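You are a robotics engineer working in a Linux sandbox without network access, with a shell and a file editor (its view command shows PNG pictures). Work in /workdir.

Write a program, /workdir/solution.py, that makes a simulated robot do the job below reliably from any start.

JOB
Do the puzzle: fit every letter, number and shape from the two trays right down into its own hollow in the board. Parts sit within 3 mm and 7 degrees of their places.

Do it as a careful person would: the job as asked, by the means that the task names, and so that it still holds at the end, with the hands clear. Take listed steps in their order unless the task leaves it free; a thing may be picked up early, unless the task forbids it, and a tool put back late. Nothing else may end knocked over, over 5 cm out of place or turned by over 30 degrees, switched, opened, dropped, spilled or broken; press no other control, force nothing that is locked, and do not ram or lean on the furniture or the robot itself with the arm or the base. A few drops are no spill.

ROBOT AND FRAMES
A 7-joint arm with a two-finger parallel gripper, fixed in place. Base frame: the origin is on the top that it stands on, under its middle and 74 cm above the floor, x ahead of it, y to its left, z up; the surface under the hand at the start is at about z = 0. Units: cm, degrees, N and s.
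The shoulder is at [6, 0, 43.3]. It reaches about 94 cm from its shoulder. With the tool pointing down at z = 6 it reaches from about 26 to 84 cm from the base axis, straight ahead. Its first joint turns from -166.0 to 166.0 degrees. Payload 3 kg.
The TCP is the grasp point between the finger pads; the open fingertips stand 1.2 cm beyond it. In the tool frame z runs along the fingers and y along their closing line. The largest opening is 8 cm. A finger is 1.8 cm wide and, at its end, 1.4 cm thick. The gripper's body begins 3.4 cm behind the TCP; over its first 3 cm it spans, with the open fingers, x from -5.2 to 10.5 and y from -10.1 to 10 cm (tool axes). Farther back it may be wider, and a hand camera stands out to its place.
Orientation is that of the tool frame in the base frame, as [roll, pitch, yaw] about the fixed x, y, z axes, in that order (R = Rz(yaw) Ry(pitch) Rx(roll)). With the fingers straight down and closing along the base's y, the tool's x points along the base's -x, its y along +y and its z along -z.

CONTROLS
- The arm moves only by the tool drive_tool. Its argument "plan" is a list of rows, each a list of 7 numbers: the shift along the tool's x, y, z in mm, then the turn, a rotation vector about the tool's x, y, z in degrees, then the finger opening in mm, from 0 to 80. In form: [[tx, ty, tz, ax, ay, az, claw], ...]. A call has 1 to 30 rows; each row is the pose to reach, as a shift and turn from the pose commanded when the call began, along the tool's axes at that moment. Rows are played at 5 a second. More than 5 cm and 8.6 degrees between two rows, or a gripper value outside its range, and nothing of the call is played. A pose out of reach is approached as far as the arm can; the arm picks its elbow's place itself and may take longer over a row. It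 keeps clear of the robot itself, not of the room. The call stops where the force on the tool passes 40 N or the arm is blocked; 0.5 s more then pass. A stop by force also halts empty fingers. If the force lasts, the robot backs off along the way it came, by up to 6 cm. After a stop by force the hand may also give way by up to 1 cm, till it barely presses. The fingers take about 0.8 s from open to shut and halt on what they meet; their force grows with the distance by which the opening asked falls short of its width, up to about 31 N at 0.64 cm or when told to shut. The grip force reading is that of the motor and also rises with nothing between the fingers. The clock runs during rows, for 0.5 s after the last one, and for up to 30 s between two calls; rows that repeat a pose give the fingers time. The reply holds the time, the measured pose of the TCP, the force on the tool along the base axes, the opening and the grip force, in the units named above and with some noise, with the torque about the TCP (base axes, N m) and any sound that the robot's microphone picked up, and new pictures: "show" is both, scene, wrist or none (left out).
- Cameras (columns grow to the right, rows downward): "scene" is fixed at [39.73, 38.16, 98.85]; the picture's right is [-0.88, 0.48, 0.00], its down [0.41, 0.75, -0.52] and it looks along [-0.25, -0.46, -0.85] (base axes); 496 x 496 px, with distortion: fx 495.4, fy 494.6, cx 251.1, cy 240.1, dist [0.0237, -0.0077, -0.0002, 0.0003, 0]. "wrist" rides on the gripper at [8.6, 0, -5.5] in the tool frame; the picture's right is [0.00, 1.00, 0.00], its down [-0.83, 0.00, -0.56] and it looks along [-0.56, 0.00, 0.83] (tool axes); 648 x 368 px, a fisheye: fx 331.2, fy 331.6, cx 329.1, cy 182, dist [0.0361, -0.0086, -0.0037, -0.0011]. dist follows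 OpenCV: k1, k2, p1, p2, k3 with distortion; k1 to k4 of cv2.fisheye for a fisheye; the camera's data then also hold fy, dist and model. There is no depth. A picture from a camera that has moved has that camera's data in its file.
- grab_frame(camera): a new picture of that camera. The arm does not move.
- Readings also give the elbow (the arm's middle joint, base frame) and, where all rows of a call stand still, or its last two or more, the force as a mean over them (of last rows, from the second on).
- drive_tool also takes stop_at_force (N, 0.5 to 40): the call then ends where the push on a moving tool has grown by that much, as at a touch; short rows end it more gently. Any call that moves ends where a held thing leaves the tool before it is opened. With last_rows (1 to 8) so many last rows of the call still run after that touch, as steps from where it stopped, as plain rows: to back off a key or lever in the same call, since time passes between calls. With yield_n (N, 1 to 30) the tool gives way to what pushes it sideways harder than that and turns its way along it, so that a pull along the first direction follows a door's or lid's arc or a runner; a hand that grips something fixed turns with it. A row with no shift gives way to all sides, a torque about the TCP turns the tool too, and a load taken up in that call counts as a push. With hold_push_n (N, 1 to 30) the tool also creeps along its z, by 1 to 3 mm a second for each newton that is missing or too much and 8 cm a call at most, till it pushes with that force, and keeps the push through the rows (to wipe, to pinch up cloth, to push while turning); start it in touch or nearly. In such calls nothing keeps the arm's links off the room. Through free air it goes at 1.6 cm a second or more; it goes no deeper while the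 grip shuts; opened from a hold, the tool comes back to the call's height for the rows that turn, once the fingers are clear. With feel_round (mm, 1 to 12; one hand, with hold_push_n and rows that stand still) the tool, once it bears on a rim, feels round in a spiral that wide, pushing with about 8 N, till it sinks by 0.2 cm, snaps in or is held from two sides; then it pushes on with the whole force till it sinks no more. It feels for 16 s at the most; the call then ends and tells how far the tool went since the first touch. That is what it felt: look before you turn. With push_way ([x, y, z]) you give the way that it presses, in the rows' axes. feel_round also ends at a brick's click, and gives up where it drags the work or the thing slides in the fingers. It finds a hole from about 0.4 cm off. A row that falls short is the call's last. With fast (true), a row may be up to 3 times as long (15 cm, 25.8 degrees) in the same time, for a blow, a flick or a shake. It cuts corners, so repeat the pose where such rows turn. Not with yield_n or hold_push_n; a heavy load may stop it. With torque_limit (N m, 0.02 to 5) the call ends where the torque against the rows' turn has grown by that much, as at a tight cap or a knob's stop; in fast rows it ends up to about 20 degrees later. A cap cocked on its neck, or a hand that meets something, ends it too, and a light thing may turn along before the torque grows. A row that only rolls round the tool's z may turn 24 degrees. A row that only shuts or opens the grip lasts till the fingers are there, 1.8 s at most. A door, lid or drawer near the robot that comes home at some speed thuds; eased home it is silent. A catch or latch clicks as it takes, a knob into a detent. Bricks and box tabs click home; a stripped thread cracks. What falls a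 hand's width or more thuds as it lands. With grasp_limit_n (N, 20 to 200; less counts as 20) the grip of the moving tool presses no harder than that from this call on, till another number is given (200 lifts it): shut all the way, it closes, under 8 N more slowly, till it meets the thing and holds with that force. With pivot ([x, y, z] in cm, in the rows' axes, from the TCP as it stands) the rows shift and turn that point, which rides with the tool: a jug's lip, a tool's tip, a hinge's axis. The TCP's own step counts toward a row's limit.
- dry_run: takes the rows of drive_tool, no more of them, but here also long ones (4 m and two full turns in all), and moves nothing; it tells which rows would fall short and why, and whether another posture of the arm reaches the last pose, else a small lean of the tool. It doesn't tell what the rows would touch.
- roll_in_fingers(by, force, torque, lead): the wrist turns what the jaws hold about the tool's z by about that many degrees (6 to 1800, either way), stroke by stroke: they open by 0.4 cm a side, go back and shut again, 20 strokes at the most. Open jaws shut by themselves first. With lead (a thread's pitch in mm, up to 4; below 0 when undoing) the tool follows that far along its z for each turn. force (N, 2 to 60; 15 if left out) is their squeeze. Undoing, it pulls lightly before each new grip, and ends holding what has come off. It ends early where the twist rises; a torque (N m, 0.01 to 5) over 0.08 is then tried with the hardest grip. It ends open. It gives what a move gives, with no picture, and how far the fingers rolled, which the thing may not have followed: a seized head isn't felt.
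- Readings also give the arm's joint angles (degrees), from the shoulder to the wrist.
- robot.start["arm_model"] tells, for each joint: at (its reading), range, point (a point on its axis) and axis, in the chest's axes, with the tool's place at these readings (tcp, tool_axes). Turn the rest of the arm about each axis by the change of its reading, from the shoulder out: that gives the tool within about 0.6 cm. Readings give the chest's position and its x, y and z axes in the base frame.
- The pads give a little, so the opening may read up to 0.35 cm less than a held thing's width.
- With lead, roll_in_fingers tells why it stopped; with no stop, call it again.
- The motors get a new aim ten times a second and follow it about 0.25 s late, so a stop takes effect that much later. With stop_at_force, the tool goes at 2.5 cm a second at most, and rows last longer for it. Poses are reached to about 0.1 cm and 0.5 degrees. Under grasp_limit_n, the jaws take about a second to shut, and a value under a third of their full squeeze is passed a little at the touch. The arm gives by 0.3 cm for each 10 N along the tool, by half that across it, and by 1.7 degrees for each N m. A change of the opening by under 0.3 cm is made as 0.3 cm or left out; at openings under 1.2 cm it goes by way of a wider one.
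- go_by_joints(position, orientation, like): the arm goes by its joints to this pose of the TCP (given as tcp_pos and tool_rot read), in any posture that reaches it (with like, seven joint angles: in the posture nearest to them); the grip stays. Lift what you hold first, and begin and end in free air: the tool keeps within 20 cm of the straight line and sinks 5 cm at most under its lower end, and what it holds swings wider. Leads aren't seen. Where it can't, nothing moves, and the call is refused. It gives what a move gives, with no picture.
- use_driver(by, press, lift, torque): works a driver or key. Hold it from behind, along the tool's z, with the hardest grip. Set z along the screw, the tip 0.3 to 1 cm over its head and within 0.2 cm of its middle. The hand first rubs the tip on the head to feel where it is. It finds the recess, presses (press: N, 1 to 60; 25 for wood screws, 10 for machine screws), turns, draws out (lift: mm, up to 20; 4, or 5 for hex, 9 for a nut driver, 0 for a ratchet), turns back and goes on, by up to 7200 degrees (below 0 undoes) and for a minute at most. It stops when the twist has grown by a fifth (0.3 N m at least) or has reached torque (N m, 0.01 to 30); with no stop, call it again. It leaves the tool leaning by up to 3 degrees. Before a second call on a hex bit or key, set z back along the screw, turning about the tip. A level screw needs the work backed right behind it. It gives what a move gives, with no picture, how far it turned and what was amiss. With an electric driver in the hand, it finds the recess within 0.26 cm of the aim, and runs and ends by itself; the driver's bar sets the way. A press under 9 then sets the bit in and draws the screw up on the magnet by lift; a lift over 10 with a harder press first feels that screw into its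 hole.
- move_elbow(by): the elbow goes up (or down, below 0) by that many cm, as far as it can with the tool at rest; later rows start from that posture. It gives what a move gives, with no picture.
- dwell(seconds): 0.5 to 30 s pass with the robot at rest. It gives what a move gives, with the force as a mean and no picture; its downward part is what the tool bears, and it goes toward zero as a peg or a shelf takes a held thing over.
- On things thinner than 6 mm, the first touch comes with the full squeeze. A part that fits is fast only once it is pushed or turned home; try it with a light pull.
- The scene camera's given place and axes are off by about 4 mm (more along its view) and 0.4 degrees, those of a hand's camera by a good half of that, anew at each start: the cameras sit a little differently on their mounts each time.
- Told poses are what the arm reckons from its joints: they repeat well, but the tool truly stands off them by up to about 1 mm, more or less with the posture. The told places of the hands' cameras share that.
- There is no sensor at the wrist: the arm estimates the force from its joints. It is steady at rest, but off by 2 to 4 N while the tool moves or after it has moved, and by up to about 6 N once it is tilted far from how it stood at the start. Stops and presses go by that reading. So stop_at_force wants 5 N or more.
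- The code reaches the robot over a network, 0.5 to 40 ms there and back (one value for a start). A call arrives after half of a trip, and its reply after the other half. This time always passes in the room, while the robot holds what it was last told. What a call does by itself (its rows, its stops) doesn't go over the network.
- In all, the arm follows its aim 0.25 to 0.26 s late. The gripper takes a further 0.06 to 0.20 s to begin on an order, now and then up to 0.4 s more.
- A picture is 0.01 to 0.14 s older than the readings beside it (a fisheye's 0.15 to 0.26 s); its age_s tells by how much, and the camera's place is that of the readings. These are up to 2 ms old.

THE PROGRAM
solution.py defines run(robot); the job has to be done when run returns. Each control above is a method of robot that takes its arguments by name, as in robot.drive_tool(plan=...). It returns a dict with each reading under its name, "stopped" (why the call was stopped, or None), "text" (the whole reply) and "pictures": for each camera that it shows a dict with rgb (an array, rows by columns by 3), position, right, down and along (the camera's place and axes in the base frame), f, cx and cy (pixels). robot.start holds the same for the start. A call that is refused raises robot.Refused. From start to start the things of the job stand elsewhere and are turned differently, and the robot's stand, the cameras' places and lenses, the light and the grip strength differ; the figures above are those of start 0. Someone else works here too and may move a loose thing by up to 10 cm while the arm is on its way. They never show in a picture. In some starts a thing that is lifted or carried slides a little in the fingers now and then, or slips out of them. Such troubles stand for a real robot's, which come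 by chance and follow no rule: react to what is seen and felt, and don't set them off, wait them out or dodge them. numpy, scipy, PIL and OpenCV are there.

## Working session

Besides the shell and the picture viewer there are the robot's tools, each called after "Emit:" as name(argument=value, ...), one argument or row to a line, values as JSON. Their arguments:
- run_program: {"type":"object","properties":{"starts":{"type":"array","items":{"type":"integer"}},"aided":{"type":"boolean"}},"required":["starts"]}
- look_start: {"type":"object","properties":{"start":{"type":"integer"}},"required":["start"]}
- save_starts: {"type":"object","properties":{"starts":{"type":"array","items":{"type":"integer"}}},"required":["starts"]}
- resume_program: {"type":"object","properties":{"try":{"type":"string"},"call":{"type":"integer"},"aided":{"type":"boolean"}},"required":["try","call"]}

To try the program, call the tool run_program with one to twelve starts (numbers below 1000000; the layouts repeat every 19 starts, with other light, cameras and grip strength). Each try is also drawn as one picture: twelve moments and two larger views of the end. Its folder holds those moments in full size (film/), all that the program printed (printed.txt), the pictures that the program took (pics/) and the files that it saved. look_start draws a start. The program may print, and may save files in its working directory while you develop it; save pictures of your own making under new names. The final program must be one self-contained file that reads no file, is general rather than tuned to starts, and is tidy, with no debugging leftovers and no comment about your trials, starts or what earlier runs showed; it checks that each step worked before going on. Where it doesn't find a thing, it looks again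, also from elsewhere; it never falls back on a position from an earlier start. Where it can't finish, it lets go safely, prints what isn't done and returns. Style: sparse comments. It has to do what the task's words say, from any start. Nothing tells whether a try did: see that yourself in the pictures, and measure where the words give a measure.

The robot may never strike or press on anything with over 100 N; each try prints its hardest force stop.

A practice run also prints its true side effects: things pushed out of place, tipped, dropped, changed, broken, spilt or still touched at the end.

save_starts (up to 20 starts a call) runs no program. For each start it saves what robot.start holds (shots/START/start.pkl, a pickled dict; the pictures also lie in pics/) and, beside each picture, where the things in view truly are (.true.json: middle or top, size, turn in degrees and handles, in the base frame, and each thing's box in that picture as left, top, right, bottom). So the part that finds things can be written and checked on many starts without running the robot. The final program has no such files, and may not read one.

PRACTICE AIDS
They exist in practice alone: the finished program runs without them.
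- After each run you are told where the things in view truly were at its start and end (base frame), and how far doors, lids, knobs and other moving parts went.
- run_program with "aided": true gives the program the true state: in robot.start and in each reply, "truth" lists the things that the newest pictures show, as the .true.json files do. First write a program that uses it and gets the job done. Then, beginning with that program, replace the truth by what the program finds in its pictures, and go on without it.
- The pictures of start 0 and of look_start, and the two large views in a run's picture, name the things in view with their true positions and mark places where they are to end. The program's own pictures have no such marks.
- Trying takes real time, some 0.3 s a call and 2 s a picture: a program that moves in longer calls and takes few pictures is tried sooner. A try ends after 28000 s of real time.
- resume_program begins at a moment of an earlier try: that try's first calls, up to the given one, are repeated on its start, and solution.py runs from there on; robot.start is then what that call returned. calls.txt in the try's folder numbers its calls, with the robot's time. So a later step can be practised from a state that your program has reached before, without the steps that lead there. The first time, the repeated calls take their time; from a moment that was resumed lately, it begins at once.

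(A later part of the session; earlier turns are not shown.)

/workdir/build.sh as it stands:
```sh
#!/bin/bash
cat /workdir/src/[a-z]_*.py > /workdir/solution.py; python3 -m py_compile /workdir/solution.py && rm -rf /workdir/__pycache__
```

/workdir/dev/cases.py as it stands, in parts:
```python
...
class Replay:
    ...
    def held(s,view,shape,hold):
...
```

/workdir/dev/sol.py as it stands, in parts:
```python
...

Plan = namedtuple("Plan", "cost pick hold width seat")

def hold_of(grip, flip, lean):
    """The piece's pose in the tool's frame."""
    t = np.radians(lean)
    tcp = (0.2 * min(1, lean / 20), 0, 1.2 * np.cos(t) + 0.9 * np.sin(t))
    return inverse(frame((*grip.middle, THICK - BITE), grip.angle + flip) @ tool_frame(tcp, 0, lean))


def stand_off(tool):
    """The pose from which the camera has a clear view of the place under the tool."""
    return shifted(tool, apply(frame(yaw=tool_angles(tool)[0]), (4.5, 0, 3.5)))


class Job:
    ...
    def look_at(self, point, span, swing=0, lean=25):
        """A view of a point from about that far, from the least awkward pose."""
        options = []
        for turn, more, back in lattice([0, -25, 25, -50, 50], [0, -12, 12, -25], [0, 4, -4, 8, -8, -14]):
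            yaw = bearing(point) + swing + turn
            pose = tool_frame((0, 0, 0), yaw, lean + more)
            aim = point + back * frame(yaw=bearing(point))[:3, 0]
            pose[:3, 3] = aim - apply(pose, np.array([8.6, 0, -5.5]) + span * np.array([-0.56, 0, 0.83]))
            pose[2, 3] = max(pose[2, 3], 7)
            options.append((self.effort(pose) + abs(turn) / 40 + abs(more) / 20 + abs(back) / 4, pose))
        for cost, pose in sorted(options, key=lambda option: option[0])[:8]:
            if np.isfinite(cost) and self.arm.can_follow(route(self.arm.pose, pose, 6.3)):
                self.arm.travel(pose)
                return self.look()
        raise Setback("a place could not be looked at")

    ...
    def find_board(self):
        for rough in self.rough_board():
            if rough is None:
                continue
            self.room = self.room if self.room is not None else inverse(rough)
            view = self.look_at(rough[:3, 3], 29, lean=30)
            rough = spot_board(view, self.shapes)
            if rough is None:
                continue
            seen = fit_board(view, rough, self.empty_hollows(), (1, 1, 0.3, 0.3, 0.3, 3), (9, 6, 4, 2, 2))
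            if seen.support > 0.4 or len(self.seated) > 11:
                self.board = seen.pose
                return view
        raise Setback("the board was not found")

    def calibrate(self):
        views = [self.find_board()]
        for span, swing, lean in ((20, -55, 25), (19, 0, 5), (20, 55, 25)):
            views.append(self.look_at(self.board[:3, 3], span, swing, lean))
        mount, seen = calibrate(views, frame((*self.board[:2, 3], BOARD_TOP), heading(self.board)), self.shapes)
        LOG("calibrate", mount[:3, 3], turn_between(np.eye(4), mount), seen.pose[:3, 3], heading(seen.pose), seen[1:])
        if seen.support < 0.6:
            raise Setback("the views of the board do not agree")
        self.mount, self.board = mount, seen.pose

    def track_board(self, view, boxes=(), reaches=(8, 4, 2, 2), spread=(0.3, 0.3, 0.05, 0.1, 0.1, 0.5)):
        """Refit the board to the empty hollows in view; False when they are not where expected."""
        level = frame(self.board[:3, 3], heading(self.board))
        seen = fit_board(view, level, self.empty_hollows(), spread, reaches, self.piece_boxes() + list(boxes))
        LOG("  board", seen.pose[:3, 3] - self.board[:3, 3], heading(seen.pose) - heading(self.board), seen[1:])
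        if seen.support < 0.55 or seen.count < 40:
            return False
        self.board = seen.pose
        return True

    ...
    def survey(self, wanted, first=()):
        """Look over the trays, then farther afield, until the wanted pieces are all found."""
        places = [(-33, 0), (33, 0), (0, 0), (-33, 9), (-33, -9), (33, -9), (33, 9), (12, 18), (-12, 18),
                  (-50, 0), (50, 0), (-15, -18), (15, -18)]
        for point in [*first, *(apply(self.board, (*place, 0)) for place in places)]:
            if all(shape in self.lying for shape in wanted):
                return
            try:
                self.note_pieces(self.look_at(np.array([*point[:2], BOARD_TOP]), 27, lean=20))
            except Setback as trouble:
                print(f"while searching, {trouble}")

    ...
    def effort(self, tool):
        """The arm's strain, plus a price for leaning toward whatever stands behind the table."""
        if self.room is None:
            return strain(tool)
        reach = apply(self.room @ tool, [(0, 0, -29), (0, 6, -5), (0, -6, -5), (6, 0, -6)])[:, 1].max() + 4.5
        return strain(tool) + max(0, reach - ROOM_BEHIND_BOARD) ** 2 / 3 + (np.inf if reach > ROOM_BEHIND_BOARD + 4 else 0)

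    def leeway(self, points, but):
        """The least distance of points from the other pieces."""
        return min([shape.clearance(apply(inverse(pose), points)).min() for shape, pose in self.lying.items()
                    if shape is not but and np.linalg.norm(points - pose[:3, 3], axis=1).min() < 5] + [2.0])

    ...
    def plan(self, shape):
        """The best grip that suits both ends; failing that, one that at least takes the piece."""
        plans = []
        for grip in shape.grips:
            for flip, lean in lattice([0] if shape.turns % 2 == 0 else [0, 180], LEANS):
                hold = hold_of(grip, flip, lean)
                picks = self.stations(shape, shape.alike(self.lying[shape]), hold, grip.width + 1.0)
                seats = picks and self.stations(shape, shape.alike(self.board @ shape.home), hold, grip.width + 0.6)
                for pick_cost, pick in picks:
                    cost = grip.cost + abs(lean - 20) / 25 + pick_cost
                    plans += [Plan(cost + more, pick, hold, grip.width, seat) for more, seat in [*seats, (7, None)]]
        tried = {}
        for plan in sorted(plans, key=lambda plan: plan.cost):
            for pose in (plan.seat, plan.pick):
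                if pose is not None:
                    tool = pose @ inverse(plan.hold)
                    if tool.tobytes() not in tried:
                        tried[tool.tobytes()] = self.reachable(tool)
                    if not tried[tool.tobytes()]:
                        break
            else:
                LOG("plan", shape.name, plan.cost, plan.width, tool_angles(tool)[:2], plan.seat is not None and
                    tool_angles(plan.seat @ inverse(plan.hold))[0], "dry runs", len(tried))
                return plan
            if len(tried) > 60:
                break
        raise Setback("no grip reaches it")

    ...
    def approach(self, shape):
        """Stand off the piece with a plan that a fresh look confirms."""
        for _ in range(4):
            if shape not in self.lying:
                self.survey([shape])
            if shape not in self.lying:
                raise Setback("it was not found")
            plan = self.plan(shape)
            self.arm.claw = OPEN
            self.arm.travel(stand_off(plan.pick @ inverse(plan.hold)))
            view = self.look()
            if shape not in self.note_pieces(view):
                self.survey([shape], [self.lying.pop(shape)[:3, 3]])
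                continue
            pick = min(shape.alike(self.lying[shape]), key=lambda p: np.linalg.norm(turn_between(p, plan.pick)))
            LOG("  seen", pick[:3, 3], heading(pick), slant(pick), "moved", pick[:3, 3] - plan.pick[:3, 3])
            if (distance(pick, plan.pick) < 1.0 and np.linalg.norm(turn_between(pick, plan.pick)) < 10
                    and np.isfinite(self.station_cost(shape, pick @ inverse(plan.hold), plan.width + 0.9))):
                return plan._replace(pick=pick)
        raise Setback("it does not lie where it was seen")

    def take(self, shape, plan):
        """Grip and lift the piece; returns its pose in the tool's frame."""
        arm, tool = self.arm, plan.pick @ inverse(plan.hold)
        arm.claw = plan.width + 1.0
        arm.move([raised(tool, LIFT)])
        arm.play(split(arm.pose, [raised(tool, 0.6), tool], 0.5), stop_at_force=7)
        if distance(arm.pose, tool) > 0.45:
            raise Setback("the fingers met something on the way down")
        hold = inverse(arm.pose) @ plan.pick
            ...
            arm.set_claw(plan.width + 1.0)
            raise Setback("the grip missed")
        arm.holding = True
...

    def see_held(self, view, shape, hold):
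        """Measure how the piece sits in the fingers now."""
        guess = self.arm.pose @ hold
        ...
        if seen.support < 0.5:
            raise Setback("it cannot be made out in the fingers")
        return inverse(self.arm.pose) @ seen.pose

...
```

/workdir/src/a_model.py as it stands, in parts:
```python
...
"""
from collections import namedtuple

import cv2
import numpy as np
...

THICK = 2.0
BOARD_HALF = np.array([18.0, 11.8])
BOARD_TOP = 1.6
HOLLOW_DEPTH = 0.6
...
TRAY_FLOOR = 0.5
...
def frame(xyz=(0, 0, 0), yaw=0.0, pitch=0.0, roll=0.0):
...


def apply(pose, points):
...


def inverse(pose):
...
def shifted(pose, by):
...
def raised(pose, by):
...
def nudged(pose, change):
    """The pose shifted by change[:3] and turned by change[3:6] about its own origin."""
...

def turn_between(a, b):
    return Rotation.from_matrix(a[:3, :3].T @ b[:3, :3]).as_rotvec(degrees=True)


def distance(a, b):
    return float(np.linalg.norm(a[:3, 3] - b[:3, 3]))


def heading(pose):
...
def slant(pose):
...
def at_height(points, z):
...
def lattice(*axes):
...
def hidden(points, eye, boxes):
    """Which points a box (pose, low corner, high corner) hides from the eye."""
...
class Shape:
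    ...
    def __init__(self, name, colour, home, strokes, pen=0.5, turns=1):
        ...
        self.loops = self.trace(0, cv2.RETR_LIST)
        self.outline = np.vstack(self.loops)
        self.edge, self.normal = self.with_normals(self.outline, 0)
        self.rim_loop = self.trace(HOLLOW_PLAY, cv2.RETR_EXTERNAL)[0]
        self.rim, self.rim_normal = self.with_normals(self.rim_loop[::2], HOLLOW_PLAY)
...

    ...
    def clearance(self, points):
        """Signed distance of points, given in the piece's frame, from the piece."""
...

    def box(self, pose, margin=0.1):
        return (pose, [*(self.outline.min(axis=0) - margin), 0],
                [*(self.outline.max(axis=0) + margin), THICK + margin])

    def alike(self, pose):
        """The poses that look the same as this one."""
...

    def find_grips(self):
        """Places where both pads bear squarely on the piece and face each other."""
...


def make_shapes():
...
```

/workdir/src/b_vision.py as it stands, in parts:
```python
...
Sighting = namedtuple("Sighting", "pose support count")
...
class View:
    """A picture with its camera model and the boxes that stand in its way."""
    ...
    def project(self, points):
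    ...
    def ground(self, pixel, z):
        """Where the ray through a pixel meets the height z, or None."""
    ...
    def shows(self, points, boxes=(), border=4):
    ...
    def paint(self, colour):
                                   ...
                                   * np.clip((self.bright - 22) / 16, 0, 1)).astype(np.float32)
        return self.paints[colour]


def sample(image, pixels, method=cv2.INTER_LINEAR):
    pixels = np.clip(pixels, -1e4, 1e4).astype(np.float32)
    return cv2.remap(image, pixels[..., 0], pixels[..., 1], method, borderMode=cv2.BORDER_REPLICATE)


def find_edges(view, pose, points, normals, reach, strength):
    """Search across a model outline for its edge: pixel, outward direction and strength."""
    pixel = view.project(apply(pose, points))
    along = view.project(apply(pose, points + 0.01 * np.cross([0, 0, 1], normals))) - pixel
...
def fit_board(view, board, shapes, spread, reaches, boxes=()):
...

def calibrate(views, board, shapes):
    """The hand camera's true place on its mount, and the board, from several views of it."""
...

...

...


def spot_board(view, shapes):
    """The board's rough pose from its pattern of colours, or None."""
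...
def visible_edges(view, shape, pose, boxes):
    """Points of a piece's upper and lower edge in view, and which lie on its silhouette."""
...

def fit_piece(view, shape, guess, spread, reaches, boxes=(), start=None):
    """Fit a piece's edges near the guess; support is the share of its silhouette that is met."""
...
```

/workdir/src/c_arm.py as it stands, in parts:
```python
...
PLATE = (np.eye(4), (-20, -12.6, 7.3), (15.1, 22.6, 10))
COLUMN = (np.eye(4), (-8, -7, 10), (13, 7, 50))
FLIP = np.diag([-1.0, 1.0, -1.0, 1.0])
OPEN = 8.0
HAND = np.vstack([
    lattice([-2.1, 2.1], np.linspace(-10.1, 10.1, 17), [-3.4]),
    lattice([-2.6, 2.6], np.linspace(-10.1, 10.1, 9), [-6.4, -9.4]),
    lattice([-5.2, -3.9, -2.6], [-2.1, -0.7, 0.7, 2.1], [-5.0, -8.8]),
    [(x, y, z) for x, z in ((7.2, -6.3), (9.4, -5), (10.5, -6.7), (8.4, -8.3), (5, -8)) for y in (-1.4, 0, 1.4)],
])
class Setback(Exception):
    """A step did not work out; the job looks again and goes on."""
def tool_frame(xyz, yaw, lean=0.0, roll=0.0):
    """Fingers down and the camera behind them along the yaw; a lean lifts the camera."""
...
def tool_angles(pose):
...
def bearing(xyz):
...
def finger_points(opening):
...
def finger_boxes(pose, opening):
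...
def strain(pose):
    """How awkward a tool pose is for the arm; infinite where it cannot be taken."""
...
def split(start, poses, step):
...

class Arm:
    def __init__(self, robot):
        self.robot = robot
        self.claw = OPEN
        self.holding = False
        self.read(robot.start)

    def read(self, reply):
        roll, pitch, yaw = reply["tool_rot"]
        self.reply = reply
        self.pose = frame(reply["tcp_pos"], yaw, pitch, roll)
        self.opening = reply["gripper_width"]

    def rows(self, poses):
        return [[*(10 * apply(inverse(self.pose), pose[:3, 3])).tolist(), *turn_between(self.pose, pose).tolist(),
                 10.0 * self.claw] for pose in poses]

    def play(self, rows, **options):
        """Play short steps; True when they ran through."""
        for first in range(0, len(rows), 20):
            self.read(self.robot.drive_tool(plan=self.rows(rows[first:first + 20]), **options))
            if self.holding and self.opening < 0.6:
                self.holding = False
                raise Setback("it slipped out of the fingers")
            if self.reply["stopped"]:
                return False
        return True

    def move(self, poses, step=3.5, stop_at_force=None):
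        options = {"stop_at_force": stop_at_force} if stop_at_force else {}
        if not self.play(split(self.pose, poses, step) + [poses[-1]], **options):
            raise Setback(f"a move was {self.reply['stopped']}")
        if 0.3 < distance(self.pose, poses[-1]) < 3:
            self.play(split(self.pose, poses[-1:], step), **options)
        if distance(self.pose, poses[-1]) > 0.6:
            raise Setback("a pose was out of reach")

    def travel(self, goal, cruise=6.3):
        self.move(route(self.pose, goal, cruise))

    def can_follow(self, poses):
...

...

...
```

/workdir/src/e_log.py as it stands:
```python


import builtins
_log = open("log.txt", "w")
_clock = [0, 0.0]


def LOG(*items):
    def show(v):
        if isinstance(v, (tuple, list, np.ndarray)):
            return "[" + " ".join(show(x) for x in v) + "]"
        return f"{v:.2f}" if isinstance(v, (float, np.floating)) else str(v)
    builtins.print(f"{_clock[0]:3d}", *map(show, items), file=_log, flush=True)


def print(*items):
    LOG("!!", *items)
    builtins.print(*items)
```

View /workdir/dev/t.png

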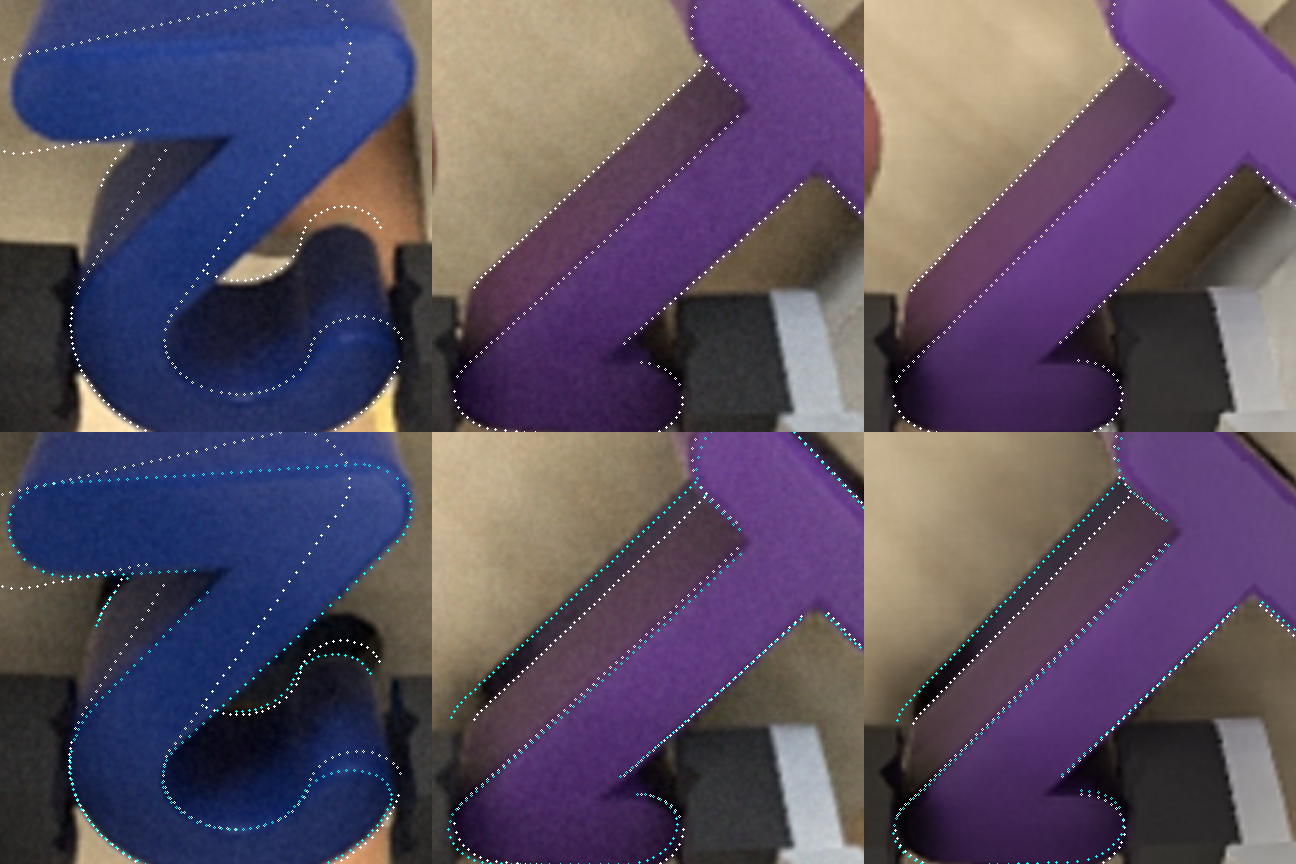

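```bash
cd /workdir; cp -r src src_v1; python3 - <<'EOF'
s=open('src/a_model.py').read()
s=s.replace('''        self.outline = np.vstack(self.loops)
''','''        self.outline = np.vstack(self.loops)
        self.body = np.vstack([at_height(self.outline[::2], z) for z in (0, THICK)])
''')
s=s.replace('''THICK = 2.0
''','''THICK = 2.0
CENTRE = (0, 0, THICK / 2)
''')
s=s.replace('''def turn_between(a, b):''','''def turned(pose, by):
    """A piece's pose turned about its centre by a rotation vector."""
    return nudged(pose @ frame(CENTRE), [0, 0, 0, *by]) @ inverse(frame(CENTRE))


def turn_between(a, b):''')
s=s.replace('''def distance(a, b):''','''def angle_between(a, b):
    return float(np.linalg.norm(turn_between(a, b)))


def distance(a, b):''')
s=s.replace('''    def box(self, pose, margin=0.1):
        return (pose, [*(self.outline.min(axis=0) - margin), 0],
                [*(self.outline.max(axis=0) + margin), THICK + margin])
''','''    def box(self, pose, margin=0.1):
        return pose, self.body.min(axis=0) - margin, self.body.max(axis=0) + margin
''')
s=s.replace('''    def find_grips(self):''','''    def nearest(self, pose, to):
        return min(self.alike(pose), key=lambda other: angle_between(other, to))

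    def find_grips(self):''')
open('src/a_model.py','w').write(s)

s=open('src/b_vision.py').read()
s=s.replace('''        return self.paints[colour]

''','''        return self.paints[colour]

    def covered(self, things):
        """The pixels that these things, each a set of points, take up."""
        mask = np.zeros(self.bright.shape, np.float32)
        for points in things:
            if self.shows(points, border=0).any():
                cv2.fillConvexPoly(mask, cv2.convexHull(np.round(self.project(points)).astype(np.int32)), 1.0)
        return cv2.dilate(mask, np.ones((5, 5)))

''',1)
s=s[:s.index('def fit_piece(')]+'''def piece_edges(view, shape, pose, reach, boxes):
    """A piece's edges in a view: points, pixels, directions, whether found, whether outer; or None."""
    points, normals, outer = visible_edges(view, shape, pose, boxes)
    if outer.sum() < 20:
        return None
    paint = view.paint(shape.colour)

    def strength(slope, line, way):
        inside = np.minimum(sample(paint, line - 1.5 * way), sample(paint, line - 3 * way))
        outside = sample(paint, line + 2.5 * way)
        likely = np.where(outer[:, None], 0.12 + inside * (1 - 0.85 * outside), 0.1 + inside * outside)
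        return np.linalg.norm(slope, axis=-1) * gaussian_filter1d(likely, 2.5, axis=1, mode="nearest")

    pixel, across, peak = find_edges(view, pose, points, normals, reach, strength)
    return points, pixel, across, peak > np.where(outer, 3.0, 2.0), outer


def fit_piece(views, shape, guess, spread, reaches, boxes=(), axes=np.eye(3)):
    """Fit a piece near the guess; support is the share of its silhouette met in the worst view."""
    def placed(c):
        return turned(shifted(guess, axes @ c[:3]), axes @ c[3:6])

    change = np.zeros(7)
    for reach in reaches:
        edges = [(view, piece_edges(view, shape, placed(change), reach, boxes)) for view in views]
        edges = [(view, *found) for view, found in edges if found is not None]
        if not edges:
            return Sighting(guess, 0.0, 0)

        def misfits(c):
            pose = placed(c)
            return [((view.project(apply(pose, points)) - pixel) * across).sum(axis=1) + c[6] * outer
                    for view, points, pixel, across, _, outer in edges]

        weights = np.concatenate([found * np.where(outer, 1, 0.25) for *_, found, outer in edges])
        change = solve(lambda c: np.concatenate(misfits(c)), change, [*spread, 0.4], weights, max(1.0, 0.7 * reach))
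    pose, shares = placed(change), []
    for misfit, (_, points, _, _, found, outer) in zip(misfits(change), edges):
        close = found & (np.abs(misfit) < 1.3)
        upper = outer & (apply(pose, points)[:, 2] > apply(pose, CENTRE)[2])
        shares += [close[part].mean() for part in (outer, upper) if part.sum() >= 20]
    return Sighting(pose, min(shares), len(edges))


def match_outline(view, shape, guesses, boxes=(), lookalikes=()):
    """Slide each guess sideways to where its silhouette best covers the piece's colour: gains and shifts."""
    scale, half, room = 7.0, 32, 17
    centre = apply(guesses[0], CENTRE)
    axis = np.arange(-half - room, half + room + 1) / scale
    points = at_height(lattice(axis, axis), 0) + centre
    pixels = view.project(points).reshape(len(axis), -1, 2)
    paint = sample(view.paint(shape.colour), pixels)
    known = view.shows(points, boxes, 1).reshape(paint.shape) * (1 - paint * sample(view.covered(lookalikes), pixels))
    coloured, plain = paint * known, (1 - paint) * known
    ends = np.cumsum([len(loop) for loop in shape.loops])[:-1]
    corners = np.stack([at_height(shape.outline, z) for z in (0, THICK)])
    gains, shifts = [], []
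    for guess in guesses:
        rays = apply(guess, corners) - view.eye
        flat = (view.eye - centre)[:2] + rays[..., :2] * (centre[2] - view.eye[2]) / rays[..., 2:]
        cells = np.round((flat * scale + half) * 16).astype(np.int32)
        body = np.zeros((2 * half + 1,) * 2, np.float32)
        for face in cells:
            cv2.fillPoly(body, np.split(face, ends), 1.0, shift=4)
        cv2.polylines(body, np.ascontiguousarray(cells.swapaxes(0, 1)), False, 1.0, shift=4)
        body = 0.5 * (body + cv2.erode(body, np.ones((3, 3))))
        _, gain, _, corner = cv2.minMaxLoc(cv2.matchTemplate(coloured - plain, body, cv2.TM_CCORR))
        gains.append(gain / scale ** 2)
        shifts.append([*((np.array(corner) - room) / scale), 0])
    return np.array(gains), np.array(shifts)


def blobs(view, shape, z, lookalikes):
    """Middles, at the height z, of the patches of a piece's colour that could be the piece."""
    mask = (view.paint(shape.colour) > 0.5) & (view.covered(lookalikes) == 0)
    mask = cv2.morphologyEx(mask.astype(np.uint8), cv2.MORPH_OPEN, np.ones((3, 3)))
    _, _, stats, centres = cv2.connectedComponentsWithStats(mask)
    found = []
    for area, pixel in zip(stats[1:, cv2.CC_STAT_AREA], centres[1:]):
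        point = view.ground(pixel, z) if area > 40 else None
        if point is not None:
            size = area * (np.linalg.norm(point - view.eye) / view.focal[0]) ** 2
            if 0.35 * shape.area < size < 70:
                found.append(point)
    return found


def crossing(eyes, targets):
    """The point nearest to the lines from the eyes through their targets."""
    ways = [(target - eye) / np.linalg.norm(target - eye) for eye, target in zip(eyes, targets)]
    planes = [np.eye(3) - np.outer(way, way) for way in ways]
    return np.linalg.solve(sum(planes), sum(plane @ eye for plane, eye in zip(planes, eyes)))


def search_pose(views, shape, centre, slants, boxes, lookalikes):
    """Find a piece near a point in two views, trying every turn at these slants."""
    def ranked(guesses):
        matches = [match_outline(view, shape, guesses, boxes, lookalikes) for view in views]
        for k in np.argsort(-sum(gains for gains, _ in matches)):
            middle = apply(guesses[k], CENTRE)
            place = crossing([view.eye for view in views], [middle + shifts[k] for _, shifts in matches])
            yield shifted(guesses[k], place - middle)

    guesses = [frame(centre, way, tilt) @ frame(yaw=spin - way) @ inverse(frame(CENTRE)) for tilt in slants
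               for way in np.linspace(0, 360, int(20 * np.sin(np.radians(tilt))) + 1, endpoint=False)
               for spin in np.arange(0, 360 / shape.turns, 15)]
    starts = []
    for pose in ranked(guesses):
        if all(angle_between(shape.nearest(pose, other), other) > 24 for other in starts[:1] + starts[1:]):
            starts.append(pose)
        if len(starts) == 4:
            break
    best = Sighting(None, 0.0, 0)
    for start in starts:
        if 0.5 < apply(start, CENTRE)[2] < 7:
            start = next(ranked([turned(start, by) for by in lattice(*[(-12, -6, 0, 6, 12)] * 3)]))
            seen = fit_piece(views, shape, start, (0.5, 0.5, 0.5, 8, 8, 8), (8, 5, 3, 2, 2), boxes)
            best = max(best, seen, key=lambda s: s.support)
    return best
'''
s=s.replace("for other in starts[:1] + starts[1:]","for other in starts")
open('src/b_vision.py','w').write(s)

s=open('src/c_arm.py').read()
s=s[:s.index('class Arm:')]+'''class Arm:
    def __init__(self, robot):
        self.robot = robot
        self.claw = OPEN
        self.holding = False
        self.read(robot.start)

    def read(self, reply):
        roll, pitch, yaw = reply["tool_rot"]
        self.stopped = reply.get("stopped")
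        self.pose = frame(reply["tcp_pos"], yaw, pitch, roll)
        self.opening = reply["gripper_width"]
        if self.holding and self.opening < self.claw + 0.25:
            self.holding = False
            raise Setback("it slipped out of the fingers")

    def rows(self, poses):
        return [[*(10 * apply(inverse(self.pose), pose[:3, 3])).tolist(), *turn_between(self.pose, pose).tolist(),
                 10.0 * float(np.clip(self.claw, 0, OPEN))] for pose in poses]

    def play(self, poses, step, **options):
        """Go through the poses in short steps; True unless something stopped the arm."""
        rows = split(self.pose, poses, step)
        for first in range(0, len(rows), 20):
            try:
                self.read(self.robot.drive_tool(plan=self.rows(rows[first:first + 20]), **options))
            except self.robot.Refused as refusal:
                raise Setback(f"a move was refused: {refusal}") from None
            if self.stopped:
                return False
        return True

    def feel(self, poses, step):
        """Go through the poses until a light touch; True if there was none."""
        return self.play(poses, step, stop_at_force=7)

    def move(self, poses, step=3.5):
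        if not self.play(poses + poses[-1:], step):
            raise Setback(f"a move was {self.stopped}")
        if 0.3 < distance(self.pose, poses[-1]) < 3:
            self.play(poses[-1:], step)
        if distance(self.pose, poses[-1]) > 0.6:
            raise Setback("a pose was out of reach")

    def can_follow(self, poses):
        try:
            return "fall short" not in self.robot.dry_run(plan=self.rows(poses[-30:]))["text"]
        except self.robot.Refused:
            return False

    def set_claw(self, opening):
        self.claw = opening
        self.holding = False
        self.play([self.pose] * 3, 1)

    def raise_elbow(self):
        with suppress(self.robot.Refused):
            self.read(self.robot.move_elbow(by=20))

    def picture(self, camera):
        return self.robot.grab_frame(camera=camera)["pictures"][camera]
'''
open('src/c_arm.py','w').write(s)
s=open('src/a_model.py').read()
s=s.replace("from collections import namedtuple\n","from collections import namedtuple\nfrom contextlib import suppress\n")
open('src/a_model.py','w').write(s)
EOF
cat > src/d_job.py <<'EOF'


# ---------------------------------------------------------------- what is where

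ROOM_BEHIND_BOARD = 28.0
SEATED_TOP = BOARD_TOP - HOLLOW_DEPTH + THICK
LOOSE = (1.0, 1.0, 0.5, 6, 6, 15)
LEVEL = (1.0, 1.0, 0.04, 0.2, 0.2, 15)
SEARCH_PLACES = [(-33, 0), (33, 0), (0, 0), (-33, 9), (-33, -9), (33, -9), (33, 9), (12, 18), (-12, 18),
                 (-50, 0), (50, 0), (-15, -18), (15, -18)]


class Table:
    """The board and the pieces, as last seen by the hand's camera."""

    def __init__(self, arm):
        self.arm = arm
        self.shapes = make_shapes()
        self.mount = np.eye(4)
        self.board = None
        self.room = None
        self.seated = set()
        self.loose = {}
        self.stray_views = {}
        self.tray_places = {}
        self.held = None
        self.hold = None

    def missing(self):
        return [shape for shape in self.shapes if shape not in self.seated]

    def seat(self, shape):
        return frame(self.board[:3, 3], heading(self.board)) @ shape.home

    def pieces(self, but=None):
        poses = {**self.loose, **{shape: self.seat(shape) for shape in self.seated}}
        return [(shape, pose) for shape, pose in poses.items() if shape is not but]

    def forget(self, shape):
        self.seated.discard(shape)
        self.stray_views.pop(shape, None)
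        self.loose.pop(shape, None)

    def over_board(self, points, margin=0.0):
        return (np.abs(apply(inverse(self.board), points)[..., :2]) < BOARD_HALF + margin).all(axis=-1)

    def screens(self, shape):
        """The boxes that can hide parts of a piece."""
        slab = (self.board, (*-BOARD_HALF, -BOARD_TOP), (*BOARD_HALF, -0.2))
        return [slab] + [other.box(pose, -0.15) for other, pose in self.pieces(shape)]

    def lookalikes(self, shape):
        """The known things of a piece's colour: the other pieces and the floors of hollows."""
        return ([apply(pose, other.body) for other, pose in self.pieces(shape) if other.colour == shape.colour]
                + [apply(self.seat(other), at_height(other.rim_loop, HOLLOW_DEPTH))
                   for other in self.missing() if other.colour == shape.colour])

    def effort(self, tool):
        """The arm's strain, plus a price for leaning toward whatever stands behind the table."""
        if self.room is None:
            return strain(tool)
        reach = apply(self.room @ tool, [(0, 0, -29), (0, 6, -5), (0, -6, -5), (6, 0, -6)])[:, 1].max() + 4.5
        over = max(0, reach - ROOM_BEHIND_BOARD)
        return strain(tool) + over ** 2 / 3 if over < 4 else np.inf

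    def route(self, goal):
        """A way to the goal on which the hand and its load just clear all pieces."""
        load = [HAND, finger_points(OPEN)] + ([apply(self.hold, self.held.body)] if self.held else [])
        hang = max(-(np.vstack(load) @ pose[2, :3]).min() for pose in (self.arm.pose, goal))
        top = max([SEATED_TOP] + [apply(pose, shape.body)[:, 2].max() for shape, pose in self.loose.items()])
        return route(self.arm.pose, goal, top + 0.9 + hang)

    def travel(self, goal):
        self.arm.move(self.route(goal))

    def look(self):
        boxes = [PLATE, COLUMN, *finger_boxes(self.arm.pose, self.arm.opening)]
        return View(self.arm.picture("wrist"), self.mount, boxes)

    def look_at(self, point, span, swing=0, lean=25):
        """A view of a point from about that far, from the least awkward pose."""
        options = []
        patch = point + lattice([-3, 3], [-3, 3], [0])
        for turn, more, back in lattice([0, -25, 25, -50, 50], [0, -12, 12, -25], [0, 4, -4, 8, -8, -14]):
            pose = tool_frame((0, 0, 0), bearing(point) + swing + turn, lean + more)
            aim = point + back * frame(yaw=bearing(point))[:3, 0]
            pose[:3, 3] = aim - apply(pose, CAMERA + span * CAMERA_AXIS)
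            pose[2, 3] = max(pose[2, 3], 8)
            cost = abs(turn) / 40 + abs(more) / 20 + abs(back) * 7 / span
            cost += hidden(patch, apply(pose, CAMERA), [PLATE]).sum()
            options.append((cost + self.effort(pose), pose))
        for cost, pose in sorted(options, key=lambda option: option[0])[:12]:
            if np.isfinite(cost) and self.arm.can_follow(self.route(pose)):
                self.travel(pose)
                return self.look()
        raise Setback("a place could not be looked at")

    def look_aside(self, point):
        """A second view of a point from a step to the side, for depth."""
        step = 0.4 * np.linalg.norm(apply(self.arm.pose, CAMERA) - point)
        way = frame(yaw=tool_angles(self.arm.pose)[0])[:3, 1]
        options = [shifted(self.arm.pose, side * step * way + (0, 0, 0.5)) for side in (-1, 1)]

        def cost(pose):
            aside = abs((pose[:3, 3] - point) @ way)
            return self.effort(pose) + aside / step + 3 * hidden(point[None], apply(pose, CAMERA), [PLATE])[0]

        for pose in sorted(options, key=cost):
            if np.isfinite(cost(pose)) and self.arm.can_follow([pose]):
                self.arm.move([pose])
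                return self.look()
        raise Setback("there is no room for a second view")

    def board_by_pieces(self, view, rough):
        """The board's pose from the pieces seated in it, or None."""
        homes, places = [], []
        for shape in self.seated:
            guess = rough @ shape.home
            guess = shifted(guess, match_outline(view, shape, [guess])[1][0])
            seen = fit_piece([view], shape, guess, LEVEL, (5, 3, 2), [(rough, (-30, -30, -2), (30, 30, -0.2))])
            if seen.support > 0.6:
                homes.append(shape.home[:2, 3] @ [1, 1j])
                places.append(seen.pose[:2, 3] @ [1, 1j])
        homes, places = np.array(homes), np.array(places)
        while len(homes) >= 4:
            yaw = np.angle(np.vdot(homes - homes.mean(), places - places.mean()))
            origins = places - homes * np.exp(1j * yaw)
            misfit = np.abs(origins - origins.mean())
            if misfit.max() < 0.3:
                return frame((origins.mean().real, origins.mean().imag, BOARD_TOP), np.degrees(yaw))
            homes, places = np.delete(homes, misfit.argmax()), np.delete(places, misfit.argmax())
        return None

    def board_guesses(self):
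        yield self.board
        yield spot_board(View(self.arm.picture("scene"), boxes=[PLATE, COLUMN]), self.shapes)
        for way in (0, -45, 45, -85, 85):
            with suppress(Setback):
                yield spot_board(self.look_at(apply(frame(yaw=way), (36, 0, 0)), 36), self.shapes)

    def find_board(self):
        """Locate the board afresh, and return the view that shows it."""
        for guess in self.board_guesses():
            if guess is None:
                continue
            if self.board is None:
                self.room = inverse(guess)
            view = self.look_at(guess[:3, 3], 28, lean=30)
            rough = spot_board(view, self.shapes)
            for start in (rough, guess):
                if start is None:
                    continue
                found = self.board_by_pieces(view, start)
                if found is None:
                    seen = fit_board(view, start, self.missing(), (1, 1, 0.3, 0.3, 0.3, 3), (9, 6, 4, 2, 2))
                    found = seen.pose if seen.support > 0.5 and seen.count > 150 else None
                if found is not None:
                    LOG("board", found[:3, 3], heading(found), None if self.board is None else (found - self.board)[:3, 3])
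                    self.board = frame((*found[:2, 3], BOARD_TOP), heading(found))
                    return view
        raise Setback("the board was not found")

    def calibrate(self):
        views = [self.find_board()]
        for span, swing, lean in ((20, -55, 25), (19, 0, 5), (20, 55, 25)):
            views.append(self.look_at(self.board[:3, 3], span, swing, lean))
        mount, seen = calibrate(views, self.board, self.shapes)
        LOG("calibrate", mount[:3, 3], turn_between(np.eye(4), mount), seen.pose[:3, 3], heading(seen.pose), seen[1:])
        if seen.support < 0.85:
            raise Setback("the views of the board do not agree")
        self.mount, self.board = mount, seen.pose

    def track_board(self, view, spread, reaches):
        """Refit the board to the empty hollows in view; False when they are not where expected."""
        boxes = [shape.box(pose) for shape, pose in self.pieces()] + [self.held.box(self.arm.pose @ self.hold)]
        seen = fit_board(view, frame(self.board[:3, 3], heading(self.board)), self.missing(), spread, reaches, boxes)
        LOG("  board", seen.pose[:3, 3] - self.board[:3, 3], heading(seen.pose) - heading(self.board), seen[1:])
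        if seen.support < 0.65 or seen.count < 30:
            return False
        self.board = seen.pose
        return True

    def in_view(self, view, shape, pose):
        return view.shows(apply(pose, at_height(shape.outline[::4], THICK))).mean() > 0.7

    def fit_flat(self, view, shape, guess, reaches):
        level = frame((*guess[:2, 3], TRAY_FLOOR), heading(guess))
        return fit_piece([view], shape, level, LEVEL, reaches, self.screens(shape))

    def search_flat(self, view, shape):
        """The best match for a piece that lies flat beside the board."""
        best = Sighting(None, 0.0, 0)
        for point in blobs(view, shape, TRAY_FLOOR + THICK / 2, self.lookalikes(shape)):
            if not self.over_board(point):
                guesses = [frame(point - CENTRE, yaw) for yaw in np.arange(0, 360 / shape.turns, 6)]
                gains, shifts = match_outline(view, shape, guesses)
                guess = shifted(guesses[gains.argmax()], shifts[gains.argmax()])
                if gains.max() > 0.5 * shape.area and self.in_view(view, shape, guess):
                    seen = self.fit_flat(view, shape, guess, (8, 5, 3, 2))
                    LOG("    blob", shape.name, point, gains.max() / shape.area, seen[1:])
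                    best = max(best, seen, key=lambda s: s.support)
        return best

    def note_pieces(self, view):
        """Update the pieces in the trays from a view; those gone from their places are forgotten."""
        flat = [shape for shape in self.missing() if shape not in self.stray_views and shape is not self.held]
        unseen = []
        for shape in flat:
            if shape in self.loose and self.in_view(view, shape, self.loose[shape]):
                seen = self.fit_flat(view, shape, self.loose.pop(shape), (7, 4, 2, 2))
                if seen.support > 0.7:
                    self.loose[shape] = seen.pose
                    continue
                LOG("    gone", shape.name, seen[1:])
            unseen.append(shape)
        for shape in unseen:
            seen = self.search_flat(view, shape)
            if seen.support > 0.7:
                self.loose[shape] = seen.pose
                self.tray_places.setdefault(shape, seen.pose[:2, 3])

    def is_home(self, shape, pose):
        seat = shape.nearest(self.seat(shape), pose)
        off = apply(pose, CENTRE) - apply(seat, CENTRE)
        return np.hypot(*off[:2]) < 0.3 and abs(off[2]) < 0.22 and slant(pose) < 3.5 and angle_between(pose, seat) < 8

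    def check_seat(self, views, shape):
        """Whether two views show the piece down on the floor of its hollow."""
        seat = self.seat(shape)
        seen = fit_piece(views, shape, seat, (0.2, 0.2, 0.4, 5, 5, 4), (7, 4, 2, 2), self.screens(shape))
        LOG("  check", shape.name, apply(seen.pose, CENTRE) - apply(seat, CENTRE), turn_between(seat, seen.pose), seen[1:])
        self.forget(shape)
        if seen.count > 1 and seen.support > 0.65 and self.is_home(shape, seen.pose):
            self.seated.add(shape)
        return shape in self.seated

    def examine(self, shape, point):
        """Look closely for a piece near a point, however it may lie; True when found."""
        point = np.array([*point[:2], SEATED_TOP])
        views = [self.look_at(point, 20), self.look_aside(point)]
        self.forget(shape)
        if np.linalg.norm(self.seat(shape)[:3, 3] - point) < 9 and self.check_seat(views, shape):
            return True
        screens, lookalikes = self.screens(shape), self.lookalikes(shape)
        centres = sorted(blobs(views[0], shape, SEATED_TOP, lookalikes), key=lambda p: np.linalg.norm(p - point))
        best = Sighting(None, 0.0, 0)
        for slants, margin in (((0, 15, 30), 0), ((45, 60, 75, 90), 0), ((110, 130, 150, 165, 180), 0.15)):
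            for centre in [p for p in centres[:2] if np.linalg.norm(p - point) < 12] + [point]:
                if best.support < 0.8:
                    seen = search_pose(views, shape, centre, slants, screens, lookalikes)
                    LOG("    search", slants[0], centre, seen[1:], seen.pose is not None and (seen.pose[:3, 3], slant(seen.pose)))
                    if seen.count > 1 and seen.support > best.support + margin:
                        best = seen
        if best.support < 0.55:
            return False
        LOG("  found", shape.name, apply(best.pose, CENTRE), heading(best.pose), slant(best.pose), best[1:])
        self.loose[shape], self.stray_views[shape] = best.pose, views
        return True

    def known(self, shape):
        return shape in self.loose or shape in self.seated

    def survey(self, wanted, near=None):
        """Look where the pieces were, over the trays, then farther afield, until all are found."""
        points = [apply(self.board, (*place, 0)) for place in SEARCH_PLACES]
        if near is not None:
            points = [near] + sorted(points, key=lambda point: np.linalg.norm(point - near))
        for count, point in enumerate(points):
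            if all(self.known(shape) for shape in wanted):
                return
            try:
                view = self.look_at(np.array([*point[:2], BOARD_TOP]), 27, lean=20)
                self.note_pieces(view)
                for shape in wanted if count > 1 or near is not None else ():
                    for spot in blobs(view, shape, SEATED_TOP, self.lookalikes(shape))[:3]:
                        if not self.known(shape) and np.linalg.norm(spot - point) < 22:
                            self.examine(shape, spot)
            except Setback as trouble:
                print(f"while searching, {trouble}")
                self.arm.raise_elbow()

    def confirm(self, view, shape):
        """Bring a loose piece's pose up to date; False if it is no longer there."""
        if shape in self.stray_views:
            views = self.stray_views[shape] + [view]
            seen = fit_piece(views, shape, self.loose[shape], (0.3, 0.3, 0.3, 4, 4, 4), (6, 3, 2), self.screens(shape))
            LOG("  confirm", (seen.pose - self.loose[shape])[:3, 3], angle_between(seen.pose, self.loose[shape]), seen[1:])
            self.loose[shape] = seen.pose
            if seen.support < 0.4:
                self.forget(shape)
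        self.note_pieces(view)
        return shape in self.loose

    def see_held(self, view):
        """Measure how the piece sits in the fingers now."""
        shape, guess = self.held, self.arm.pose @ self.hold
        axes = frame(yaw=tool_angles(self.arm.pose)[0])[:3, :3]
        seen = fit_piece([view], shape, guess, (0.4, 0.2, 0.15, 0.7, 3, 8), (7, 4, 2, 2), axes=axes)
        if seen.support < 0.85:
            guesses = [turned(raised(guess, drop), axes @ [0, pitch, yaw])
                       for drop, pitch, yaw in lattice([0, -0.5], np.arange(-40, 41, 8), np.arange(-24, 25, 6))]
            gains, shifts = match_outline(view, shape, guesses, lookalikes=self.lookalikes(shape))
            for k in np.argsort(-gains)[:6]:
                again = fit_piece([view], shape, shifted(guesses[k], shifts[k]), (0.5, 0.5, 0.5, 1.5, 8, 8),
                                  (9, 6, 4, 2, 2), axes=axes)
                if again.support > seen.support + 0.03:
                    seen = again
        LOG("  held", axes.T @ (seen.pose - guess)[:3, 3], axes.T @ guess[:3, :3] @ turn_between(guess, seen.pose), seen[1:])
        if seen.support < 0.55:
            raise Setback("it cannot be made out in the fingers")
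        self.hold = inverse(self.arm.pose) @ seen.pose


# ---------------------------------------------------------------- the job

BITE = 1.15
LIFT = 3.0
LEANS = (0, 10, 20, 30, 38, 45)
AIMS = [(0, 0), (0, 0), (0.08, 0), (-0.08, 0), (0, 0.08), (0, -0.08)]

Plan = namedtuple("Plan", "cost pick hold width seat")


def hold_of(grip, flip, lean):
    """The piece's pose in the tool's frame."""
    t = np.radians(lean)
    above = 1.2 * abs(np.cos(t)) + 0.9 * abs(np.sin(t)) - BITE
    tcp = (0.2 * np.clip(lean / 20, -1, 1), 0, THICK + above if abs(lean) <= 90 else -above)
    return inverse(frame((*grip.middle, 0), grip.angle + flip) @ tool_frame(tcp, 0, lean))


def stand_off(tool):
    """The pose from which the camera has a clear view of the place under the tool."""
    return shifted(tool, apply(frame(yaw=tool_angles(tool)[0]), (4.5, 0, LIFT + 0.5)))


def drawn_back(tool, by):
    """The tool moved as nearly upward as its pads can slide."""
    up = np.array([0, 0, 1]) - tool[2, 1] * tool[:3, 1]
    return shifted(tool, by * up / np.linalg.norm(up))


class Job:
    def __init__(self, robot):
        self.arm = Arm(robot)
        self.table = Table(self.arm)
        self.misses = []
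        self.last_seen = {}

    def leeway(self, points, but):
        """The least distance of points from the other pieces."""
        return min([shape.clearance(apply(inverse(pose), points)).min() for shape, pose in self.table.pieces(but)
                    if np.linalg.norm(points - pose[:3, 3], axis=1).min() < 5] + [2.0])

    def station_cost(self, shape, pose, hold, opening):
        """The price of taking or leaving a piece at this pose with this hold."""
        table, tool = self.table, pose @ inverse(hold)
        _, lean, roll = tool_angles(tool)
        if not -41 < lean < 47 or abs(roll) > 30:
            return np.inf
        cost = table.effort(tool)
        if np.isfinite(cost):
            cost = max(cost, table.effort(raised(tool, LIFT)), table.effort(stand_off(tool)))
        hand, fingers = apply(tool, HAND), apply(tool, finger_points(opening))
        floor = np.where(table.over_board(fingers, 0.15), BOARD_TOP + 0.05, TRAY_FLOOR + 0.05)
        if not np.isfinite(cost) or hand[:, 2].min() < BOARD_TOP + 0.3 or (fingers[:, 2] < floor).any():
            return np.inf
        leeway = self.leeway(np.vstack([fingers, hand]), shape)
        if leeway < 0.08:
            return np.inf
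        blind = [hidden(apply(tool, [(0, 0, 1)]), apply(p, CAMERA), [PLATE])[0] for p in (stand_off(tool), tool)]
        missed = sum(distance(tool, other) < 1.5 and abs(tool[:3, 1] @ other[:3, 1]) > 0.95 for other in self.misses)
        return (cost + 3 * max(0, 0.6 - leeway) + 3 * blind[0] + 0.5 * blind[1] + 4 * missed
                + abs(lean - 20) / 50 + abs(roll) / 10)

    def stations(self, shape, poses, hold, opening):
        options = [(self.station_cost(shape, pose, hold, opening), pose) for pose in poses]
        return sorted((option for option in options if np.isfinite(option[0])), key=lambda option: option[0])

    def reachable(self, tool):
        return self.arm.can_follow(self.table.route(stand_off(tool)) + [raised(tool, LIFT), tool])

    def plans(self, shape, pose):
        """Ways to take a piece from a pose, best first; those without a seat only serve to move it."""
        leans = LEANS if slant(pose) < 5 else range(-175, 180, 10)
        found = []
        for grip in shape.grips:
            for flip, lean in lattice([0] if shape.turns % 2 == 0 else [0, 180], leans):
                hold = hold_of(grip, flip, lean)
                picks = []
                for like in shape.alike(pose):
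                    # The pads square up a piece that is rolled against them a little.
                    yaw, _, roll = tool_angles(like @ inverse(hold))
                    picks.append(turned(like, frame(yaw=yaw)[:3, 0] * -np.clip(roll, -10, 10)))
                picks = self.stations(shape, picks, hold, grip.width + 1.0)[:3]
                seats = picks and self.stations(shape, shape.alike(self.table.seat(shape)), hold, grip.width + 0.7)[:3]
                aside = 7 + max(0, abs(lean) - 40) / 4
                for cost, pick in picks:
                    found += [Plan(grip.cost + cost + more, pick, hold, grip.width, seat)
                              for more, seat in [*seats, (aside, None)]]
        return sorted(found, key=lambda plan: plan.cost)

    def choose(self, shape):
        """The best plan whose two ends the arm can reach."""
        tried = {}

        def within_reach(tool):
            if tool.tobytes() not in tried and len(tried) < 60:
                tried[tool.tobytes()] = self.reachable(tool)
            return tried.get(tool.tobytes(), False)

        for plan in self.plans(shape, self.table.loose[shape]):
            if all(within_reach(pose @ inverse(plan.hold)) for pose in (plan.seat, plan.pick) if pose is not None):
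                LOG("plan", shape.name, plan.cost, plan.width, tool_angles(plan.pick @ inverse(plan.hold)),
                    plan.seat is not None and tool_angles(plan.seat @ inverse(plan.hold))[:2], "dry runs", len(tried))
                return plan
        raise Setback("no grip reaches it")

    def approach(self, shape):
        """Stand off the piece with a plan that a fresh look confirms."""
        table = self.table
        for _ in range(3):
            before, plan = table.loose[shape], self.choose(shape)
            self.last_seen[shape] = before[:3, 3]
            self.arm.claw = OPEN
            table.travel(stand_off(plan.pick @ inverse(plan.hold)))
            if not table.confirm(table.look(), shape):
                break
            now = shape.nearest(table.loose[shape], before)
            pick = now @ inverse(before) @ plan.pick
            LOG("  seen", now[:3, 3], heading(now), slant(now), "moved", (now - before)[:3, 3])
            if (distance(now, before) < 1.0 and angle_between(now, before) < 10
                    and np.isfinite(self.station_cost(shape, pick, plan.hold, plan.width + 0.9))):
                return plan._replace(pick=pick)
        raise Setback("it does not lie where it was seen")

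    def take(self, shape, plan):
        arm, table, tool = self.arm, self.table, plan.pick @ inverse(plan.hold)
        arm.claw = plan.width + 1.0
        arm.move([drawn_back(tool, LIFT)])
        arm.feel([drawn_back(tool, 0.6), tool], 0.5)
        if distance(arm.pose, tool) > 0.45:
            self.misses.append(tool)
            table.forget(shape)
            raise Setback("the fingers met something on the way down")
        hold = inverse(arm.pose) @ plan.pick
        hold[1, 3] = plan.hold[1, 3]
        table.forget(shape)
        # Just enough for the full squeeze, so that empty fingers cannot shut into a fallen piece.
        arm.set_claw(plan.width - 0.85)
        LOG("  grip", arm.opening - plan.width, "off", arm.pose[:3, 3] - tool[:3, 3])
        if not -0.45 < arm.opening - plan.width < 0.3:
            self.misses.append(tool)
            arm.set_claw(plan.width + 1.0)
            raise Setback("the grip missed")
        arm.holding, table.held, table.hold = True, shape, hold
        arm.move([raised(tool, LIFT), raised(tool, LIFT), stand_off(tool)], step=1.5)

    def fit_in(self, shape, seat):
        """Carry the held piece to its hollow and lower it to the floor."""
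        arm, table = self.arm, self.table

        def goal():
            return shape.nearest(table.seat(shape), seat) @ inverse(table.hold)

        for aim in AIMS:
            table.travel(stand_off(goal()))
            view = table.look()
            table.see_held(view)
            if not table.track_board(view, (0.3, 0.3, 0.05, 0.1, 0.1, 0.3), (8, 4, 2, 2)):
                table.find_board()
                continue
            if not np.isfinite(self.station_cost(shape, goal() @ table.hold, table.hold, arm.opening + 0.5)):
                raise Setback("it needs another grip")
            arm.move([raised(goal(), LIFT)] * 2, step=1.5)
            if arm.feel([raised(goal(), HOLLOW_DEPTH + 0.7)], 0.6):
                table.track_board(table.look(), (0.05, 0.05, 0.03, 0.1, 0.1, 0.1), (3, 2))
                tool = shifted(goal(), (*aim, 0))
                for height in (0.4, 0.2):
                    arm.play([raised(tool, HOLLOW_DEPTH + height)] * 2, 1)
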